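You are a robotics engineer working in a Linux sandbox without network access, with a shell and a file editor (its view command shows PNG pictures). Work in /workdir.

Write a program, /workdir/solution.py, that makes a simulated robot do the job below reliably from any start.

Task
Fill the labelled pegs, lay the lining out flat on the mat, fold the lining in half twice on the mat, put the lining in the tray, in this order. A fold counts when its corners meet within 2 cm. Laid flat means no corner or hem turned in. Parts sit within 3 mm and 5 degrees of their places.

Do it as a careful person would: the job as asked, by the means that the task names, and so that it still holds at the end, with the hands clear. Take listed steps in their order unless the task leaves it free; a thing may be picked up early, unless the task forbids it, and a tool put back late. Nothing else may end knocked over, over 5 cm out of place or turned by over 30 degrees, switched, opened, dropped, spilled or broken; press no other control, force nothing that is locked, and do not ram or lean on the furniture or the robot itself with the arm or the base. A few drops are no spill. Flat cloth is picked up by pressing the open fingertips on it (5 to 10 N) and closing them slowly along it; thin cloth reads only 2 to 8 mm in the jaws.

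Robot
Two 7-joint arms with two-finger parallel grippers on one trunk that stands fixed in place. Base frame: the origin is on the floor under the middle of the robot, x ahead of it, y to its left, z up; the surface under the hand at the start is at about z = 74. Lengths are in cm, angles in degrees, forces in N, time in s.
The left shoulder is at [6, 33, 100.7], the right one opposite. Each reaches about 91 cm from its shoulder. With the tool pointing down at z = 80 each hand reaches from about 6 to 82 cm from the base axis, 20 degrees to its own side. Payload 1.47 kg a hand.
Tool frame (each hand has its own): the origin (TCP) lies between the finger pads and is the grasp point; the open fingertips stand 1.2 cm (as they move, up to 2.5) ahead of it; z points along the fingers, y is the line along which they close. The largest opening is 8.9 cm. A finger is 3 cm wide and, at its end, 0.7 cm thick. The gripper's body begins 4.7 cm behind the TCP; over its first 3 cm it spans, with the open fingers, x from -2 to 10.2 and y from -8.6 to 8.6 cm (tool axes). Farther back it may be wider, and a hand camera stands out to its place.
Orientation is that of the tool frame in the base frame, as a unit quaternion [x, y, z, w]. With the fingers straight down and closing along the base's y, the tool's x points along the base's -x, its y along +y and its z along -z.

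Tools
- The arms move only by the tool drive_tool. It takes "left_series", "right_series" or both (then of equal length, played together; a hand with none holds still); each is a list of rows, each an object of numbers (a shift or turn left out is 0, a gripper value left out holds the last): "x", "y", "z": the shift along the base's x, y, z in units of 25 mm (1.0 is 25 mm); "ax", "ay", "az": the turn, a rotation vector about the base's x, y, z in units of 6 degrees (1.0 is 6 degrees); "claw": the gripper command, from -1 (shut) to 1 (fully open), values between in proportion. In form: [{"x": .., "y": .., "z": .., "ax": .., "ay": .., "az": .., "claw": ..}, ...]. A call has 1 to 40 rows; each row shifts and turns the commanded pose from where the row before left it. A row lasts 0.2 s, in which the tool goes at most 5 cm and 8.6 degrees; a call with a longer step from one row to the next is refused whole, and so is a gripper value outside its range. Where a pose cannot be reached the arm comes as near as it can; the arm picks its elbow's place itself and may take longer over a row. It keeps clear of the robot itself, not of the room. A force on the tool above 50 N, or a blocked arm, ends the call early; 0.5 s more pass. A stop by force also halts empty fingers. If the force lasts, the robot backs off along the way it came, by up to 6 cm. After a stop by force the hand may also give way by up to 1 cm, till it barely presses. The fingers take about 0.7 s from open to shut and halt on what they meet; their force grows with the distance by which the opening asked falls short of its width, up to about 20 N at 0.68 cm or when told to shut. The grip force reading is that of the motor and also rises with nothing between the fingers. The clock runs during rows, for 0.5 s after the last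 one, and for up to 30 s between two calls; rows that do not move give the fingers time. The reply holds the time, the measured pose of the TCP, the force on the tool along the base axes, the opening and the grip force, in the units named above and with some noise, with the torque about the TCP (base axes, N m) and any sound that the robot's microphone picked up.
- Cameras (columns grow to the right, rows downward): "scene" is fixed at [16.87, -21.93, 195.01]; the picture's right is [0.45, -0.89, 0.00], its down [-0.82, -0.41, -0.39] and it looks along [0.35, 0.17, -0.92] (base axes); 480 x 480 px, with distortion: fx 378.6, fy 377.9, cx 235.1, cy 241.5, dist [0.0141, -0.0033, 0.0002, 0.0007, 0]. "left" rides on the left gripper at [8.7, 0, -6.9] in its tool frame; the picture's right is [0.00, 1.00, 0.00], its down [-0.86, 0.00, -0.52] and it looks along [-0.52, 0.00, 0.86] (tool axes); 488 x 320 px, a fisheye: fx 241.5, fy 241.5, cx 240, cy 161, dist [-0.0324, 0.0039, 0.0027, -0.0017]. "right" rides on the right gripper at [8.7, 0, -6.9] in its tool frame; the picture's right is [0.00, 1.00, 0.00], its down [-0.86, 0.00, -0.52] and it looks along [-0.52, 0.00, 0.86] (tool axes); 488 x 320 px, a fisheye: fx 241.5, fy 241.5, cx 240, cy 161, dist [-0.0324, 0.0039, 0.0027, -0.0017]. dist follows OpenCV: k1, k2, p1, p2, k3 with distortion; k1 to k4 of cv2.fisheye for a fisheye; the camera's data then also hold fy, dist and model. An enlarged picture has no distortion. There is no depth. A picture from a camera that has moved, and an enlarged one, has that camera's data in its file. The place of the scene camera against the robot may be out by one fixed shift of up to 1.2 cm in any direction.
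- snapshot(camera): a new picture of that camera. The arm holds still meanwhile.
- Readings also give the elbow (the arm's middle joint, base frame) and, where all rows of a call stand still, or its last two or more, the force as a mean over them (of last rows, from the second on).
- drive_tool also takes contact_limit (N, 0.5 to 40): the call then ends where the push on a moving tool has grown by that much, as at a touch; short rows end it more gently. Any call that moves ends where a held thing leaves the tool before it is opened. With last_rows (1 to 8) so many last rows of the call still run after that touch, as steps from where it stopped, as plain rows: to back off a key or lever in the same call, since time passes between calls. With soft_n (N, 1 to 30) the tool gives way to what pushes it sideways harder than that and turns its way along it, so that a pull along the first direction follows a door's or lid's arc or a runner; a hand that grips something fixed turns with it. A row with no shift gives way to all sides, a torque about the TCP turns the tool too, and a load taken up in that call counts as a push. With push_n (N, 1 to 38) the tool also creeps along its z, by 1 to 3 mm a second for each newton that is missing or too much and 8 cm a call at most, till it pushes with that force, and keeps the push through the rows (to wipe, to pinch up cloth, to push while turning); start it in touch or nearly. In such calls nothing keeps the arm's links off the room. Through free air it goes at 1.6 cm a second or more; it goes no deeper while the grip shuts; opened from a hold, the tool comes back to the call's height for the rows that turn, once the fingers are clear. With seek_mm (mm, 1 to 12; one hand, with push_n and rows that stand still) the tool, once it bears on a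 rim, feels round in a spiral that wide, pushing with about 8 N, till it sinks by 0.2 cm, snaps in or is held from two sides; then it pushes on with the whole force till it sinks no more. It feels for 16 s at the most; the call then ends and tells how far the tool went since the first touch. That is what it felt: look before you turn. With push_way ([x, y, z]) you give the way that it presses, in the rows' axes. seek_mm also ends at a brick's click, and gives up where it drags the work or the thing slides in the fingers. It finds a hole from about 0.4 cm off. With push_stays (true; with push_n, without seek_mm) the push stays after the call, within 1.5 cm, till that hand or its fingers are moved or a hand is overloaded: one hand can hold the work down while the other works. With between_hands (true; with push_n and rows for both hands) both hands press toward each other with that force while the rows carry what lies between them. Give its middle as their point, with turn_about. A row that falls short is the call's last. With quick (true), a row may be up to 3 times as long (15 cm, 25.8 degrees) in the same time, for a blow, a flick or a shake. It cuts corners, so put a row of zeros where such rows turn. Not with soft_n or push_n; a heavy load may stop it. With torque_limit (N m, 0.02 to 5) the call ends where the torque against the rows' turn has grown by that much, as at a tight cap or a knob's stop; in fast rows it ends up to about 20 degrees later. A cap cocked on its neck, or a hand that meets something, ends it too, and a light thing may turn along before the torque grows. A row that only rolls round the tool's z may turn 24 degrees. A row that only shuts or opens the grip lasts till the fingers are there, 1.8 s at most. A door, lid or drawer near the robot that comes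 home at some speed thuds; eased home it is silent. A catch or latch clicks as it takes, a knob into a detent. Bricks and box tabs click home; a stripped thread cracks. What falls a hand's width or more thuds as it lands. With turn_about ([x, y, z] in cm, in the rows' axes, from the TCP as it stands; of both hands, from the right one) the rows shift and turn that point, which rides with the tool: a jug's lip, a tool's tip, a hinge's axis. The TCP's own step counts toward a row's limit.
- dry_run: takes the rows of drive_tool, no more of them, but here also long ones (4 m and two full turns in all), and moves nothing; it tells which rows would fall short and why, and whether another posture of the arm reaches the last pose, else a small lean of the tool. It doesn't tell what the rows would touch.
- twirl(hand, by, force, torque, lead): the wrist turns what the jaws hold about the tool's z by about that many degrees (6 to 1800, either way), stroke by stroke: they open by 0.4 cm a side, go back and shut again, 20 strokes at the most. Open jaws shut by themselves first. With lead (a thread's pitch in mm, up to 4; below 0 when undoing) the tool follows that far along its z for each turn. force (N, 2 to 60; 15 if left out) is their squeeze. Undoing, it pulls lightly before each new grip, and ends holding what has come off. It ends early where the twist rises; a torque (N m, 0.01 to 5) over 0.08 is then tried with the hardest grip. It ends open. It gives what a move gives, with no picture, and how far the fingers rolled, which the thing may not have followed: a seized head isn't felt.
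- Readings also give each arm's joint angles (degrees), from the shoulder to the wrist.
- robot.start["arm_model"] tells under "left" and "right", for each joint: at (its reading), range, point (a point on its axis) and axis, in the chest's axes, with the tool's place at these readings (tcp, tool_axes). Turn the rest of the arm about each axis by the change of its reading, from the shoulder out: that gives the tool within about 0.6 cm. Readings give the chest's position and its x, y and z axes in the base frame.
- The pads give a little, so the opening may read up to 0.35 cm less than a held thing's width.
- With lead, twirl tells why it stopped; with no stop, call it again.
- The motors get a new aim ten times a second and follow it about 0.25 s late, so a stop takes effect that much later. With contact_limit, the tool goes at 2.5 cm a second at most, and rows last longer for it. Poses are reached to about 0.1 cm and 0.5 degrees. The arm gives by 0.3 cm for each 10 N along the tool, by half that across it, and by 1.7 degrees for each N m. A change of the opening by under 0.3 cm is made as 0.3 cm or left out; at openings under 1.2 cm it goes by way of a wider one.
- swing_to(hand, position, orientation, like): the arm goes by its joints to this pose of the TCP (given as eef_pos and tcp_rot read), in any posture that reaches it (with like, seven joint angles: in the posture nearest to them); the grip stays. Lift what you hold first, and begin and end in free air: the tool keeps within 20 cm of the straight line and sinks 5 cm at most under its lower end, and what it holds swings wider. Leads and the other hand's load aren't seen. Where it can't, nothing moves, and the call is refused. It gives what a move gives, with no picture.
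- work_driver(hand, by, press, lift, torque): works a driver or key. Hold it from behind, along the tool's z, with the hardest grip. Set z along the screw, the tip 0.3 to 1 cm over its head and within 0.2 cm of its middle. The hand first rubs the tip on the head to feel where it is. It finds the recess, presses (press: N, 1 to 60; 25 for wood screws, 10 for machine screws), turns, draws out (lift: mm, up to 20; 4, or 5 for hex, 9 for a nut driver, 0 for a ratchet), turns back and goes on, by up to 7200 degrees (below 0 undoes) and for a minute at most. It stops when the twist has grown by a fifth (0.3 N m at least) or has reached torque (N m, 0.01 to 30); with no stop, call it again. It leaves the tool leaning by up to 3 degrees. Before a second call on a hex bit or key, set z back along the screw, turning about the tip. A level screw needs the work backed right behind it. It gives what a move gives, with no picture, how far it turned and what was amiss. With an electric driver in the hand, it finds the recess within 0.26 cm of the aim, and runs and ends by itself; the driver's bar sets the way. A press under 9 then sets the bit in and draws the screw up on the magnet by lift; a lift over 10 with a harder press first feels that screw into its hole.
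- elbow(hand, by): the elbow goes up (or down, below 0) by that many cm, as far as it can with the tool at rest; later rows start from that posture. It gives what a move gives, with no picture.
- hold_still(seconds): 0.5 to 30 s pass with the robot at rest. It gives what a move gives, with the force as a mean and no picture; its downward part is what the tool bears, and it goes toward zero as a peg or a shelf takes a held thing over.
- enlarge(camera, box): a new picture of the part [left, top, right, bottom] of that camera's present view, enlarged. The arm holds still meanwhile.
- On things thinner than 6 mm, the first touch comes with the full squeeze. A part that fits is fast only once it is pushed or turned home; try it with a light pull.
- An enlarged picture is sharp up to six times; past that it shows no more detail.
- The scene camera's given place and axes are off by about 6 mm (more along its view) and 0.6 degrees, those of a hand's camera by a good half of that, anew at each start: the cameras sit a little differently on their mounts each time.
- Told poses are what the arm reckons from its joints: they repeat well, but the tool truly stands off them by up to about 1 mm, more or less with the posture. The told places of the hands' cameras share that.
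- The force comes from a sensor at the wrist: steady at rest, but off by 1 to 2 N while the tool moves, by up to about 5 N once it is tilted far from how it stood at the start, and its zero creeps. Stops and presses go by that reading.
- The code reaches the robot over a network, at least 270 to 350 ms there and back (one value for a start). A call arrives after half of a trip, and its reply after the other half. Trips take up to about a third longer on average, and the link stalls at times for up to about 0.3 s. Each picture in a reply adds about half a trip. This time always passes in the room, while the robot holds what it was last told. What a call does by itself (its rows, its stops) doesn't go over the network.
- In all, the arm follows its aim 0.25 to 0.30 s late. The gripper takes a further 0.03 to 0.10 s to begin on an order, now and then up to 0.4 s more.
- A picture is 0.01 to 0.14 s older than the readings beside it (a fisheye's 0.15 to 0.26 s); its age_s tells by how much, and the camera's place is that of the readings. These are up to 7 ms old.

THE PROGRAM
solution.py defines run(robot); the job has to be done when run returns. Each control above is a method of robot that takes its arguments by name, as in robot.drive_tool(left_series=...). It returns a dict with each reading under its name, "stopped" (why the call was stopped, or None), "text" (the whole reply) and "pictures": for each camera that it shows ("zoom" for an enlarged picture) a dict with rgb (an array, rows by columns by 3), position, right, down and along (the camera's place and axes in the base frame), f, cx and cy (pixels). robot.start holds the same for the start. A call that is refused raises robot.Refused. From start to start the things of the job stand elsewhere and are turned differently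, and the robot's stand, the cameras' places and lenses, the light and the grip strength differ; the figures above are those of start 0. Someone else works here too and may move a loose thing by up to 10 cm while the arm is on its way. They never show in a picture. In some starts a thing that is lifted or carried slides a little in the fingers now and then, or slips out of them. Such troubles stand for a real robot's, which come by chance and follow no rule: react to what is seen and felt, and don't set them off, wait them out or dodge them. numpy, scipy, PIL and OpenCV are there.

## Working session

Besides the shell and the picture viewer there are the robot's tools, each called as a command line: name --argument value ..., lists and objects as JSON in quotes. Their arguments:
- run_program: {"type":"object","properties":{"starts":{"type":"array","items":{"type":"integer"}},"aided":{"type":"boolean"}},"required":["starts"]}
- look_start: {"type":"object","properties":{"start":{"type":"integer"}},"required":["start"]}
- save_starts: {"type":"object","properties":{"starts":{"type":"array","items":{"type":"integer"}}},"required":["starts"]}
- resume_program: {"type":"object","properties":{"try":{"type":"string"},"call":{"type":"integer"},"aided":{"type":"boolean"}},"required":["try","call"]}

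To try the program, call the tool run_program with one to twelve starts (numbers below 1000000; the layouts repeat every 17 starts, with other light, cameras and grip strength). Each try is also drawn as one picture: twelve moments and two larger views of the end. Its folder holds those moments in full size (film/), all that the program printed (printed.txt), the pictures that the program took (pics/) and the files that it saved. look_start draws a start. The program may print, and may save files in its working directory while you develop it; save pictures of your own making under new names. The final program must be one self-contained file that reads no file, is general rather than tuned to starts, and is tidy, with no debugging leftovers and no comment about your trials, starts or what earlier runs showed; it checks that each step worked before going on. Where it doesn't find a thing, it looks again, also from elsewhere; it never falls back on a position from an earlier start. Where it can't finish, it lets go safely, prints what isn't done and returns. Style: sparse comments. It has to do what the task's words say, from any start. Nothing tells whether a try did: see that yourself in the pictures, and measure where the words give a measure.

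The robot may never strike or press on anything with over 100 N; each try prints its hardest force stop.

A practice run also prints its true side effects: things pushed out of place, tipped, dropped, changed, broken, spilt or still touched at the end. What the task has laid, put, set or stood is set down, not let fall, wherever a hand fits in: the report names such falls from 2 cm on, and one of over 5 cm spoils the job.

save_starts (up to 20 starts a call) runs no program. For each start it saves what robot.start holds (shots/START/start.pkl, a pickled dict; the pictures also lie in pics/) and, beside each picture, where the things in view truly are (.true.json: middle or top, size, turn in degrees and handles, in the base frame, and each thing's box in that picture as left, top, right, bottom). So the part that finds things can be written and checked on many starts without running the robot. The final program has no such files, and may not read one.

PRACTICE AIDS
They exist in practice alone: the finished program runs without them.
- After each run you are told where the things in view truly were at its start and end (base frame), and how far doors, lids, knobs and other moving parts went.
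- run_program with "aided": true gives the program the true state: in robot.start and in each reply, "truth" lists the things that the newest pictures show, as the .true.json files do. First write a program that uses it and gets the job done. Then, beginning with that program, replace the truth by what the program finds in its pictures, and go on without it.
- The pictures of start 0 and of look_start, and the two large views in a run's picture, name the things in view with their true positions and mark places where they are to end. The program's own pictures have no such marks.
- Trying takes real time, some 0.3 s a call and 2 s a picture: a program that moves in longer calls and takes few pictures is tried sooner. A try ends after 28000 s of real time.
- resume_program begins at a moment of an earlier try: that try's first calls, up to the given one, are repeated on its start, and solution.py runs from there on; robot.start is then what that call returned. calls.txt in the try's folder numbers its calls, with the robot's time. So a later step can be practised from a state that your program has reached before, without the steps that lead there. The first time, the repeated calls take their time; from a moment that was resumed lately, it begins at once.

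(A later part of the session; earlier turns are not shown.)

```bash
cd /workdir; python3 - <<'E'
import json,glob
for s in range(17):
    seen={}
    for f in glob.glob(f'/workdir/shots/{s}/pics/*.true.json'):
        d=json.load(open(f)); d=d if isinstance(d,list) else d.get('things',d)
        for t in d:
            if t['name'].startswith(('spool of red','roll of','trimm','leaf')): seen[t['name']]=t
    print(s,' '.join(f"{n[-7:-3]}{t['centre']}t{t.get('tilt')}" + (f"y{t['yaw']}" if n[0] in 'tl' else '') for n,t in seen.items()).replace(', ',','))
print([t for t in d if 'leaf' in t['name'] or 'tray' in t['name']], seen.get('leaflet'))
E
```

```text
0  thr[36.8,11.4,75.6]t90 bind[26.4,38.6,75.5]t13 webb[32.6,28.5,76.0]t0 s bo[30.0,25.5,74.4]t0y-90.0 leaf[74.5,-19.9,87.3]t0y-85.0
1  thr[27.6,8.7,75.6]t90 bind[34.1,38.4,75.5]t13 webb[33.4,24.6,76.0]t0 s bo[30.0,25.5,74.4]t0y-90.0 leaf[73.4,-6.7,87.3]t0y-97.0
2  thr[24.6,10.0,75.6]t90 bind[26.1,38.2,75.6]t15 webb[26.6,25.4,76.0]t0 s bo[30.1,26.4,74.4]t0y-91.0 leaf[71.2,-19.8,87.3]t0y-86.0
3  thr[31.9,15.8,77.3]t0 bind[30.7,33.3,75.8]t0 webb[32.5,22.4,76.0]t0 s bo[30.6,25.6,74.4]t0y-102.0 leaf[77.5,-13.3,87.3]t0y-72.0
4  thr[26.7,31.0,77.3]t0 bind[32.2,24.8,75.8]t0 webb[35.0,35.3,75.8]t12 s bo[30.0,35.5,74.4]t0y-90.0 leaf[75.9,-5.5,87.3]t0y-78.0
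5  thr[33.0,14.8,77.3]t0 bind[26.0,13.3,75.6]t15 webb[27.3,29.9,76.0]t0 s bo[30.0,25.5,74.4]t0y-90.0 leaf[73.4,-17.4,87.3]t0y-74.0
6  thr[37.8,26.0,75.7]t90 bind[25.8,43.0,75.7]t17 webb[30.0,35.1,76.0]t0 leaf[75.5,-4.3,87.3]t0y-99.0
7  thr[30.4,17.8,77.3]t0 bind[32.0,33.5,75.8]t0 webb[29.0,25.2,76.0]t0 leaf[69.2,-9.2,87.3]t0y-90.0 s bo[29.0,25.6,74.4]t0y-87.0
8  thr[29.0,15.7,77.3]t0 bind[33.2,33.9,75.8]t0 webb[28.1,24.0,76.0]t0 leaf[70.5,-6.9,87.3]t0y-89.0 s bo[30.0,25.5,74.4]t0y-90.0
9  thr[34.4,19.8,75.6]t90 bind[34.5,43.0,75.6]t15 webb[29.5,33.0,76.0]t0 s bo[30.0,35.5,74.4]t0y-90.0 leaf[74.2,-9.4,87.3]t0y-108.0
10  thr[37.6,13.3,75.6]t90 bind[34.0,36.0,75.8]t0 webb[32.4,23.6,76.0]t0 s bo[30.7,26.1,74.4]t0y-95.0 leaf[71.0,-21.0,87.3]t0y-86.0
11  thr[38.5,25.6,75.6]t90 bind[29.8,31.9,75.8]t0 webb[26.8,21.8,76.0]t0 leaf[74.2,-18.7,87.3]t0y-76.0 s bo[30.3,23.4,74.4]t0y-87.0
12  thr[29.5,4.7,75.6]t90 bind[33.7,29.8,75.8]t0 webb[30.6,21.0,76.0]t0 s bo[32.2,21.5,74.4]t0y-101.0 leaf[73.7,-18.9,87.3]t0y-101.0
13  thr[30.3,9.3,75.7]t90 bind[31.9,38.2,75.7]t16 webb[27.0,24.3,76.0]t0 s bo[30.0,25.5,74.4]t0y-90.0
14  thr[30.0,19.1,75.7]t90 bind[26.8,44.1,75.8]t18 webb[34.5,32.9,75.8]t13 leaf[70.0,-6.6,87.3]t0y-87.0 s bo[29.9,35.2,74.4]t0y-96.0
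15  thr[31.8,16.5,77.3]t0 bind[29.7,35.9,75.7]t18 webb[29.2,23.2,76.0]t0 leaf[70.0,-8.8,87.3]t0y-84.0 s bo[29.2,23.6,74.4]t0y-95.0
16  thr[30.9,14.9,75.6]t90 bind[31.2,43.5,75.8]t0 webb[29.5,31.3,76.0]t0 s bo[29.5,31.7,74.4]t0y-88.0 leaf[75.5,-12.8,87.3]t0y-86.0
[{'name': 'tray', 'top': [37.7, -37.0, 74.5], 'size': [24.0, 21.3], 'yaw': -90.0}, {'name': 'leaflet', 'centre': [75.5, -12.8, 87.3], 'size': [42.0, 19.3, 26.5], 'yaw': -86.0, 'tilt': 0, 'foot_top_z': [74.0, 100.5], 'box': [11, 187, 190, 339]}] {'name': 'leaflet', 'centre': [75.5, -12.8, 87.3], 'size': [42.0, 19.3, 26.5], 'yaw': -86.0, 'tilt': 0, 'foot_top_z': [74.0, 100.5], 'box': [11, 187, 190, 339]}
```

run_program --starts '[17,18,19,20,21,22,23,24,26,28,31,33]' --aided true

```text
start 17: the program ran to its end; ended at 8 s after 8 calls; force stops 0; side effects: none; picture: runs/042_start17/film.png
truly, at the start (base frame, cm): spool of red thread middle [36.8, 11.4, 75.6], turned 52.0 degrees; roll of teal binding middle [26.4, 38.6, 75.5], turned -125.0 degrees; roll of black webbing middle [32.6, 28.5, 76.0], turned 158.0 degrees; lining middle [57.3, 28.3, 76.0], its own corners [[54.2, 32.3, 74.1], [47.8, 23.8, 75.5], [66.3, 27.6, 74.1], [61.6, 40.3, 74.1]], 24% lying open; mat top [54.5, -8.0, 74.0], turned -90.0 degrees; tray top [37.7, -42.0, 74.5], turned -90.0 degrees; trimmings board middle [30.0, 25.5, 74.4], turned -90.0 degrees; leaflet middle [74.5, -19.9, 87.3], turned -85.0 degrees
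truly, at the end (base frame, cm): spool of red thread middle [36.8, 11.4, 75.6], turned 52.0 degrees; roll of teal binding middle [26.4, 38.6, 75.5], turned -125.0 degrees; roll of black webbing middle [32.6, 28.5, 76.0], turned 158.0 degrees; lining middle [57.3, 28.3, 76.0], its own corners [[54.2, 32.3, 74.1], [47.8, 23.8, 75.5], [66.3, 27.6, 74.1], [61.6, 40.3, 74.1]], 24% lying open; mat top [54.5, -8.0, 74.0], turned -90.0 degrees; tray top [37.7, -42.0, 74.5], turned -90.0 degrees; tray middle [41.5, -42.0, 76.5], turned -90.0 degrees; trimmings board middle [30.0, 25.5, 74.4], turned -90.0 degrees; leaflet middle [74.5, -19.9, 87.3], turned -85.0 degrees; teal cord lock barrel middle [56.0, -74.5, 76.4], turned -90.0 degrees; red cord lock barrel middle [62.0, -74.5, 76.4], turned -90.0 degrees; barrel block middle [62.0, -74.5, 74.6], turned -90.0 degrees; black cord lock barrel middle [68.0, -74.5, 76.4], turned -90.0 degrees
6.8 14.260589361190796

start 18: the program ran to its end; ended at 8 s after 8 calls; force stops 0; side effects: none; picture: runs/042_start18/film.png
truly, at the start (base frame, cm): spool of red thread middle [27.6, 8.7, 75.6], turned -1.0 degrees; roll of teal binding middle [34.1, 38.4, 75.5], turned -111.0 degrees; roll of black webbing middle [33.4, 24.6, 76.0], turned -105.0 degrees; lining middle [55.8, 19.5, 75.9], its own corners [[51.1, 24.7, 74.1], [47.3, 11.3, 76.0], [65.6, 21.2, 74.1], [57.8, 33.4, 74.1]], 25% lying open; mat top [54.5, -8.0, 74.0], turned -90.0 degrees; tray top [37.7, -42.0, 74.5], turned -90.0 degrees; trimmings board middle [30.0, 25.5, 74.4], turned -90.0 degrees; leaflet middle [73.4, -6.7, 87.3], turned -97.0 degrees
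truly, at the end (base frame, cm): spool of red thread middle [27.6, 8.7, 75.6], turned -1.0 degrees; roll of teal binding middle [34.1, 38.4, 75.5], turned -111.0 degrees; roll of black webbing middle [33.4, 24.6, 76.0], turned -105.0 degrees; lining middle [55.8, 19.5, 75.9], its own corners [[51.1, 24.7, 74.1], [47.3, 11.3, 76.0], [65.6, 21.2, 74.1], [57.8, 33.4, 74.1]], 25% lying open; mat top [54.5, -8.0, 74.0], turned -90.0 degrees; tray top [37.7, -42.0, 74.5], turned -90.0 degrees; tray middle [41.5, -42.0, 76.5], turned -90.0 degrees; trimmings board middle [30.0, 25.5, 74.4], turned -90.0 degrees; teal cord lock barrel middle [56.0, -74.5, 76.4], turned -90.0 degrees; red cord lock barrel middle [62.0, -74.5, 76.4], turned -90.0 degrees; barrel block middle [62.0, -74.5, 74.6], turned -90.0 degrees; black cord lock barrel middle [68.0, -74.5, 76.4], turned -90.0 degrees; leaflet middle [73.4, -6.7, 87.3], turned -97.0 degrees
6.9 12.075880765914917

start 19: the program ran to its end; ended at 8 s after 8 calls; force stops 0; side effects: none; picture: runs/042_start19/film.png
truly, at the start (base frame, cm): spool of red thread middle [24.6, 10.0, 75.6], turned 156.0 degrees; roll of teal binding middle [26.1, 38.2, 75.6], turned -152.0 degrees; roll of black webbing middle [26.6, 25.4, 76.0], turned -176.0 degrees; lining middle [59.5, 25.7, 76.0], its own corners [[56.2, 33.2, 74.1], [50.1, 19.7, 75.5], [70.0, 24.0, 74.1], [59.2, 37.8, 74.1]], 28% lying open; mat top [54.5, -8.0, 74.0], turned -90.0 degrees; tray top [37.7, -42.0, 74.5], turned -90.0 degrees; trimmings board middle [30.1, 26.3, 74.4], turned -91.0 degrees; leaflet middle [71.2, -19.8, 87.3], turned -86.0 degrees; tray middle [41.5, -42.0, 76.5], turned -90.0 degrees
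truly, at the end (base frame, cm): spool of red thread middle [24.6, 10.0, 75.6], turned 156.0 degrees; roll of teal binding middle [26.1, 38.2, 75.6], turned -152.0 degrees; roll of black webbing middle [26.6, 25.4, 76.0], turned -176.0 degrees; lining middle [59.5, 25.7, 76.0], its own corners [[56.2, 33.2, 74.1], [50.1, 19.7, 75.5], [70.0, 24.0, 74.1], [59.2, 37.8, 74.1]], 28% lying open; mat top [54.5, -8.0, 74.0], turned -90.0 degrees; tray top [37.7, -42.0, 74.5], turned -90.0 degrees; tray middle [41.5, -42.0, 76.5], turned -90.0 degrees; trimmings board middle [30.1, 26.3, 74.4], turned -91.0 degrees; leaflet middle [71.2, -19.8, 87.3], turned -86.0 degrees; teal cord lock barrel middle [56.0, -74.5, 76.4], turned -90.0 degrees; red cord lock barrel middle [62.0, -74.5, 76.4], turned -90.0 degrees; barrel block middle [62.0, -74.5, 74.6], turned -90.0 degrees; black cord lock barrel middle [68.0, -74.5, 76.4], turned -90.0 degrees
6.9 12.586198329925537

start 20: the program ran to its end; ended at 8 s after 8 calls; force stops 0; side effects: none; picture: runs/042_start20/film.png
truly, at the start (base frame, cm): spool of red thread middle [31.9, 15.8, 77.3], turned -26.0 degrees; roll of teal binding middle [30.7, 33.3, 75.8], turned 163.0 degrees; roll of black webbing middle [32.5, 22.4, 76.0], turned -97.0 degrees; lining middle [49.7, 19.2, 76.0], its own corners [[46.0, 21.7, 74.1], [41.8, 11.9, 75.5], [58.5, 20.6, 74.1], [52.6, 33.5, 74.1]], 28% lying open; mat top [54.5, -8.0, 74.0], turned -90.0 degrees; tray top [37.7, -42.0, 74.5], turned -90.0 degrees; trimmings board middle [30.6, 25.6, 74.4], turned -102.0 degrees; tray middle [41.5, -42.0, 76.5], turned -90.0 degrees; leaflet middle [77.5, -13.3, 87.3], turned -72.0 degrees
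truly, at the end (base frame, cm): spool of red thread middle [31.9, 15.8, 77.3], turned -26.0 degrees; roll of teal binding middle [30.7, 33.3, 75.8], turned 163.0 degrees; roll of black webbing middle [32.5, 22.4, 76.0], turned -97.0 degrees; lining middle [49.7, 19.2, 76.0], its own corners [[46.0, 21.7, 74.1], [41.8, 11.9, 75.5], [58.5, 20.6, 74.1], [52.6, 33.5, 74.1]], 28% lying open; mat top [54.5, -8.0, 74.0], turned -90.0 degrees; tray top [37.7, -42.0, 74.5], turned -90.0 degrees; tray middle [41.5, -42.0, 76.5], turned -90.0 degrees; trimmings board middle [30.6, 25.6, 74.4], turned -102.0 degrees; teal cord lock barrel middle [56.0, -74.5, 76.4], turned -90.0 degrees; red cord lock barrel middle [62.0, -74.5, 76.4], turned -90.0 degrees; barrel block middle [62.0, -74.5, 74.6], turned -90.0 degrees; leaflet middle [77.5, -13.3, 87.3], turned -72.0 degrees; black cord lock barrel middle [68.0, -74.5, 76.4], turned -90.0 degrees
6.2 12.129326343536377

start 21: the program ran to its end; ended at 6 s after 8 calls; force stops 0; side effects: none; picture: runs/042_start21/film.png
truly, at the start (base frame, cm): spool of red thread middle [26.7, 31.0, 77.3], turned 154.0 degrees; roll of teal binding middle [32.2, 24.8, 75.8], turned 177.0 degrees; roll of black webbing middle [34.9, 35.3, 75.8], turned -101.0 degrees; lining middle [48.8, 28.2, 76.0], its own corners [[46.3, 34.2, 74.1], [39.2, 22.3, 75.5], [59.5, 27.5, 74.1], [50.2, 40.6, 74.1]], 27% lying open; mat top [54.5, 2.0, 74.0], turned -90.0 degrees; tray top [37.7, -32.0, 74.5], turned -90.0 degrees; leaflet middle [75.9, -5.5, 87.3], turned -78.0 degrees; trimmings board middle [30.0, 35.5, 74.4], turned -90.0 degrees; tray middle [41.5, -32.0, 76.5], turned -90.0 degrees
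truly, at the end (base frame, cm): spool of red thread middle [26.7, 31.0, 77.3], turned 154.0 degrees; roll of teal binding middle [32.2, 24.8, 75.8], turned 177.0 degrees; roll of black webbing middle [34.9, 35.3, 75.8], turned -101.0 degrees; lining middle [48.8, 28.2, 76.0], its own corners [[46.3, 34.2, 74.1], [39.2, 22.3, 75.5], [59.5, 27.5, 74.1], [50.2, 40.6, 74.1]], 27% lying open; mat top [54.5, 2.0, 74.0], turned -90.0 degrees; tray top [37.7, -32.0, 74.5], turned -90.0 degrees; tray middle [41.5, -32.0, 76.5], turned -90.0 degrees; trimmings board middle [30.0, 35.5, 74.4], turned -90.0 degrees; teal cord lock barrel middle [56.0, -64.5, 76.4], turned -90.0 degrees; leaflet middle [75.9, -5.5, 87.3], turned -78.0 degrees; red cord lock barrel middle [62.0, -64.5, 76.4], turned -90.0 degrees; barrel block middle [62.0, -64.5, 74.6], turned -90.0 degrees; black cord lock barrel middle [68.0, -64.5, 76.4], turned -90.0 degrees
5.3 10.82248330116272

start 22: the program ran to its end; ended at 7 s after 8 calls; force stops 0; side effects: none; picture: runs/042_start22/film.png
truly, at the start (base frame, cm): spool of red thread middle [33.0, 14.8, 77.3], turned -70.0 degrees; roll of teal binding middle [26.0, 13.3, 75.6], turned -110.0 degrees; roll of black webbing middle [27.3, 29.9, 76.0], turned -117.0 degrees; lining middle [52.3, 17.8, 76.0], its own corners [[47.2, 23.8, 74.1], [44.7, 9.4, 75.7], [61.7, 19.9, 74.1], [51.0, 29.6, 74.1]], 26% lying open; mat top [54.5, -8.0, 74.0], turned -90.0 degrees; tray top [37.7, -42.0, 74.5], turned -90.0 degrees; trimmings board middle [30.0, 25.5, 74.4], turned -90.0 degrees; leaflet middle [73.4, -17.4, 87.3], turned -74.0 degrees; tray middle [41.5, -42.0, 76.5], turned -90.0 degrees
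truly, at the end (base frame, cm): spool of red thread middle [33.0, 14.8, 77.3], turned -70.0 degrees; roll of teal binding middle [26.0, 13.3, 75.6], turned -110.0 degrees; roll of black webbing middle [27.3, 29.9, 76.0], turned -117.0 degrees; lining middle [52.3, 17.8, 76.0], its own corners [[47.2, 23.8, 74.1], [44.7, 9.4, 75.7], [61.7, 19.9, 74.1], [51.0, 29.6, 74.1]], 26% lying open; mat top [54.5, -8.0, 74.0], turned -90.0 degrees; tray top [37.7, -42.0, 74.5], turned -90.0 degrees; tray middle [41.5, -42.0, 76.5], turned -90.0 degrees; trimmings board middle [30.0, 25.5, 74.4], turned -90.0 degrees; leaflet middle [73.4, -17.4, 87.3], turned -74.0 degrees; teal cord lock barrel middle [56.0, -74.5, 76.4], turned -90.0 degrees; red cord lock barrel middle [62.0, -74.5, 76.4], turned -90.0 degrees; barrel block middle [62.0, -74.5, 74.6], turned -90.0 degrees; black cord lock barrel middle [68.0, -74.5, 76.4], turned -90.0 degrees
6.0 14.253361940383911

start 23: the program ran to its end; ended at 15 s after 9 calls; force stops 0; side effects: none; picture: runs/042_start23/film.png
truly, at the start (base frame, cm): spool of red thread middle [37.8, 26.0, 75.7], turned -92.0 degrees; roll of teal binding middle [25.8, 43.0, 75.7], turned 131.0 degrees; roll of black webbing middle [30.0, 35.1, 76.0], turned -90.0 degrees; lining middle [58.8, 32.3, 75.9], its own corners [[55.2, 38.2, 74.1], [50.4, 25.2, 75.8], [68.1, 31.6, 74.1], [62.1, 45.9, 74.1]], 25% lying open; mat top [54.5, 2.0, 74.0], turned -90.0 degrees; tray top [37.7, -32.0, 74.5], turned -90.0 degrees; tray middle [41.5, -32.0, 76.5], turned -90.0 degrees; leaflet middle [75.5, -4.3, 87.3], turned -99.0 degrees
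truly, at the end (base frame, cm): spool of red thread middle [37.8, 26.0, 75.7], turned -92.0 degrees; roll of teal binding middle [25.8, 43.0, 75.7], turned 131.0 degrees; roll of black webbing middle [30.0, 35.1, 76.0], turned -90.0 degrees; lining middle [58.8, 32.3, 75.9], its own corners [[55.2, 38.2, 74.1], [50.4, 25.2, 75.8], [68.1, 31.6, 74.1], [62.1, 45.9, 74.1]], 25% lying open; mat top [54.5, 2.0, 74.0], turned -90.0 degrees; tray top [37.7, -32.0, 74.5], turned -90.0 degrees; tray middle [41.5, -32.0, 76.5], turned -90.0 degrees; trimmings board middle [30.0, 35.5, 74.4], turned -90.0 degrees; teal cord lock barrel middle [56.0, -64.5, 76.4], turned -90.0 degrees; red cord lock barrel middle [62.0, -64.5, 76.4], turned -90.0 degrees; leaflet middle [75.5, -4.3, 87.3], turned -99.0 degrees; barrel block middle [62.0, -64.5, 74.6], turned -90.0 degrees; black cord lock barrel middle [68.0, -64.5, 76.4], turned -90.0 degrees
14.1 20.16208839416504

start 24: the program ran to its end; ended at 7 s after 8 calls; force stops 0; side effects: none; picture: runs/042_start24/film.png
truly, at the start (base frame, cm): spool of red thread middle [30.4, 17.8, 77.3], turned -140.0 degrees; roll of teal binding middle [32.0, 33.5, 75.8], turned 10.0 degrees; roll of black webbing middle [29.0, 25.2, 76.0], turned -87.0 degrees; lining middle [58.3, 17.6, 76.2], its own corners [[54.8, 20.4, 74.1], [49.1, 11.4, 75.3], [68.8, 13.7, 74.1], [61.6, 31.1, 74.1]], 26% lying open; mat top [54.5, -8.0, 74.0], turned -90.0 degrees; tray top [37.7, -42.0, 74.5], turned -90.0 degrees; trimmings board middle [29.0, 25.6, 74.4], turned -87.0 degrees; leaflet middle [69.2, -9.2, 87.3], turned -90.0 degrees
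truly, at the end (base frame, cm): spool of red thread middle [30.4, 17.8, 77.3], turned -140.0 degrees; roll of teal binding middle [32.0, 33.5, 75.8], turned 10.0 degrees; roll of black webbing middle [29.0, 25.2, 76.0], turned -87.0 degrees; lining middle [58.3, 17.6, 76.2], its own corners [[54.8, 20.4, 74.1], [49.1, 11.4, 75.3], [68.8, 13.7, 74.1], [61.6, 31.1, 74.1]], 26% lying open; mat top [54.5, -8.0, 74.0], turned -90.0 degrees; tray top [37.7, -42.0, 74.5], turned -90.0 degrees; tray middle [41.5, -42.0, 76.5], turned -90.0 degrees; trimmings board middle [29.0, 25.6, 74.4], turned -87.0 degrees; teal cord lock barrel middle [56.0, -74.5, 76.4], turned -90.0 degrees; red cord lock barrel middle [62.0, -74.5, 76.4], turned -90.0 degrees; barrel block middle [62.0, -74.5, 74.6], turned -90.0 degrees; leaflet middle [69.2, -9.2, 87.3], turned -90.0 degrees; black cord lock barrel middle [68.0, -74.5, 76.4], turned -90.0 degrees
6.1 12.947502851486206

start 26: the program ran to its end; ended at 7 s after 8 calls; force stops 0; side effects: none; picture: runs/042_start26/film.png
truly, at the start (base frame, cm): spool of red thread middle [34.4, 19.8, 75.6], turned 18.0 degrees; roll of teal binding middle [34.5, 43.0, 75.6], turned -114.0 degrees; roll of black webbing middle [29.5, 33.0, 76.0], turned 20.0 degrees; lining middle [58.5, 28.3, 75.7], its own corners [[55.3, 31.4, 74.1], [49.3, 21.6, 75.4], [68.2, 28.7, 74.1], [64.6, 42.1, 74.1]], 30% lying open; mat top [54.5, 2.0, 74.0], turned -90.0 degrees; tray top [37.7, -32.0, 74.5], turned -90.0 degrees; trimmings board middle [30.0, 35.5, 74.4], turned -90.0 degrees; tray middle [41.5, -32.0, 76.5], turned -90.0 degrees; leaflet middle [74.2, -9.5, 87.3], turned -108.0 degrees
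truly, at the end (base frame, cm): spool of red thread middle [34.4, 19.8, 75.6], turned 18.0 degrees; roll of teal binding middle [34.5, 43.0, 75.6], turned -114.0 degrees; roll of black webbing middle [29.5, 33.0, 76.0], turned 20.0 degrees; lining middle [58.5, 28.3, 75.7], its own corners [[55.3, 31.4, 74.1], [49.3, 21.6, 75.4], [68.2, 28.7, 74.1], [64.6, 42.1, 74.1]], 30% lying open; mat top [54.5, 2.0, 74.0], turned -90.0 degrees; tray top [37.7, -32.0, 74.5], turned -90.0 degrees; tray middle [41.5, -32.0, 76.5], turned -90.0 degrees; trimmings board middle [30.0, 35.5, 74.4], turned -90.0 degrees; leaflet middle [74.2, -9.5, 87.3], turned -108.0 degrees; teal cord lock barrel middle [56.0, -64.5, 76.4], turned -90.0 degrees; red cord lock barrel middle [62.0, -64.5, 76.4], turned -90.0 degrees; barrel block middle [62.0, -64.5, 74.6], turned -90.0 degrees; black cord lock barrel middle [68.0, -64.5, 76.4], turned -90.0 degrees
6.0 14.088105916976929

start 28: the program ran to its end; ended at 7 s after 8 calls; force stops 0; side effects: none; picture: runs/042_start28/film.png
truly, at the start (base frame, cm): spool of red thread middle [38.5, 25.6, 75.6], turned 101.0 degrees; roll of teal binding middle [29.8, 31.9, 75.8], turned -87.0 degrees; roll of black webbing middle [26.8, 21.8, 76.0], turned -31.0 degrees; lining middle [50.6, 23.6, 75.8], its own corners [[46.6, 25.4, 74.1], [41.3, 15.2, 75.6], [58.1, 24.5, 74.1], [51.8, 36.3, 74.1]], 23% lying open; mat top [54.5, -8.0, 74.0], turned -90.0 degrees; tray top [37.7, -42.0, 74.5], turned -90.0 degrees; trimmings board middle [30.3, 23.4, 74.4], turned -87.0 degrees; leaflet middle [74.2, -18.7, 87.3], turned -76.0 degrees
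truly, at the end (base frame, cm): spool of red thread middle [38.5, 25.6, 75.6], turned 101.0 degrees; roll of teal binding middle [29.8, 31.9, 75.8], turned -87.0 degrees; roll of black webbing middle [26.8, 21.8, 76.0], turned -31.0 degrees; lining middle [50.6, 23.6, 75.8], its own corners [[46.6, 25.4, 74.1], [41.3, 15.2, 75.6], [58.1, 24.5, 74.1], [51.8, 36.3, 74.1]], 23% lying open; mat top [54.5, -8.0, 74.0], turned -90.0 degrees; tray top [37.7, -42.0, 74.5], turned -90.0 degrees; tray middle [41.5, -42.0, 76.5], turned -90.0 degrees; trimmings board middle [30.3, 23.4, 74.4], turned -87.0 degrees; leaflet middle [74.2, -18.7, 87.3], turned -76.0 degrees; teal cord lock barrel middle [56.0, -74.5, 76.4], turned -90.0 degrees; red cord lock barrel middle [62.0, -74.5, 76.4], turned -90.0 degrees; barrel block middle [62.0, -74.5, 74.6], turned -90.0 degrees; black cord lock barrel middle [68.0, -74.5, 76.4], turned -90.0 degrees
6.4 16.11175513267517

start 31: the program ran to its end; ended at 16 s after 9 calls; force stops 0; side effects: none; picture: runs/042_start31/film.png
truly, at the start (base frame, cm): spool of red thread middle [30.0, 19.1, 75.7], turned -6.0 degrees; roll of teal binding middle [26.8, 44.1, 75.8], turned 109.0 degrees; roll of black webbing middle [34.5, 32.9, 75.8], turned 173.0 degrees; lining middle [52.2, 35.8, 75.8], its own corners [[50.3, 40.8, 74.1], [42.7, 30.3, 75.5], [60.5, 33.6, 74.1], [57.9, 48.4, 74.1]], 23% lying open; mat top [54.5, 2.0, 74.0], turned -90.0 degrees; tray top [37.7, -32.0, 74.5], turned -90.0 degrees; leaflet middle [70.0, -6.5, 87.3], turned -87.0 degrees; tray middle [41.5, -32.0, 76.5], turned -90.0 degrees
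truly, at the end (base frame, cm): spool of red thread middle [30.0, 19.1, 75.7], turned -6.0 degrees; roll of teal binding middle [26.8, 44.1, 75.8], turned 109.0 degrees; roll of black webbing middle [34.5, 32.9, 75.8], turned 173.0 degrees; lining middle [52.2, 35.8, 75.8], its own corners [[50.3, 40.8, 74.1], [42.7, 30.3, 75.5], [60.5, 33.6, 74.1], [57.9, 48.4, 74.1]], 23% lying open; mat top [54.5, 2.0, 74.0], turned -90.0 degrees; tray top [37.7, -32.0, 74.5], turned -90.0 degrees; tray middle [41.5, -32.0, 76.5], turned -90.0 degrees; trimmings board middle [29.9, 35.2, 74.4], turned -96.0 degrees; leaflet middle [70.0, -6.5, 87.3], turned -87.0 degrees; teal cord lock barrel middle [56.0, -64.5, 76.4], turned -90.0 degrees; red cord lock barrel middle [62.0, -64.5, 76.4], turned -90.0 degrees; barrel block middle [62.0, -64.5, 74.6], turned -90.0 degrees; black cord lock barrel middle [68.0, -64.5, 76.4], turned -90.0 degrees
14.5 21.967761039733887

start 33: the program ran to its end; ended at 17 s after 9 calls; force stops 0; side effects: none; picture: runs/042_start33/film.png
truly, at the start (base frame, cm): spool of red thread middle [30.9, 14.9, 75.6], turned -179.0 degrees; roll of teal binding middle [31.2, 43.5, 75.8], turned 135.0 degrees; roll of black webbing middle [29.5, 31.3, 76.0], turned -88.0 degrees; lining middle [49.6, 28.8, 76.0], its own corners [[47.3, 34.5, 74.1], [41.3, 23.5, 76.3], [60.6, 25.6, 74.1], [57.5, 40.7, 74.1]], 24% lying open; mat top [54.5, -3.0, 74.0], turned -90.0 degrees; tray top [37.7, -37.0, 74.5], turned -90.0 degrees; leaflet middle [75.5, -12.9, 87.3], turned -86.0 degrees; trimmings board middle [29.5, 31.7, 74.4], turned -88.0 degrees
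truly, at the end (base frame, cm): spool of red thread middle [30.9, 14.9, 75.6], turned -179.0 degrees; roll of teal binding middle [31.2, 43.5, 75.8], turned 135.0 degrees; roll of black webbing middle [29.5, 31.3, 76.0], turned -88.0 degrees; lining middle [49.6, 28.8, 76.0], its own corners [[47.3, 34.5, 74.1], [41.3, 23.5, 76.3], [60.6, 25.6, 74.1], [57.5, 40.7, 74.1]], 24% lying open; mat top [54.5, -3.0, 74.0], turned -90.0 degrees; tray top [37.7, -37.0, 74.5], turned -90.0 degrees; tray middle [41.5, -37.0, 76.5], turned -90.0 degrees; trimmings board middle [29.5, 31.7, 74.4], turned -88.0 degrees; leaflet middle [75.5, -12.9, 87.3], turned -86.0 degrees; teal cord lock barrel middle [56.0, -69.5, 76.4], turned -90.0 degrees; red cord lock barrel middle [62.0, -69.5, 76.4], turned -90.0 degrees; barrel block middle [62.0, -69.5, 74.6], turned -90.0 degrees; black cord lock barrel middle [68.0, -69.5, 76.4], turned -90.0 degrees
16.1 23.906702041625977
```

```bash
cd /workdir; ls dev; ls runs | tail -20
```

```text
base0.py
build.sh
dbg.py
e1.py
e10.py
e11.py
e12.py
e13.py
e14.py
e15.py
e16.py
e17.py
e18.py
e19.py
e2.py
e20.py
e21.py
e22.py
e23.py
e24.py
e25.py
e3.py
e4.py
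e5.py
e6.py
e7.py
e8.py
e9.py
last.sh
lib3.py
lib5.py
mont.py
p1_core.py
p2_clothsee.py
t1.py
034_start3
035_start3
036_start3
037_start3
038_start3
039_start3
040_start3
041_start3
042_start17
042_start18
042_start19
042_start20
042_start21
042_start22
042_start23
042_start24
042_start26
042_start28
042_start31
042_start33
```

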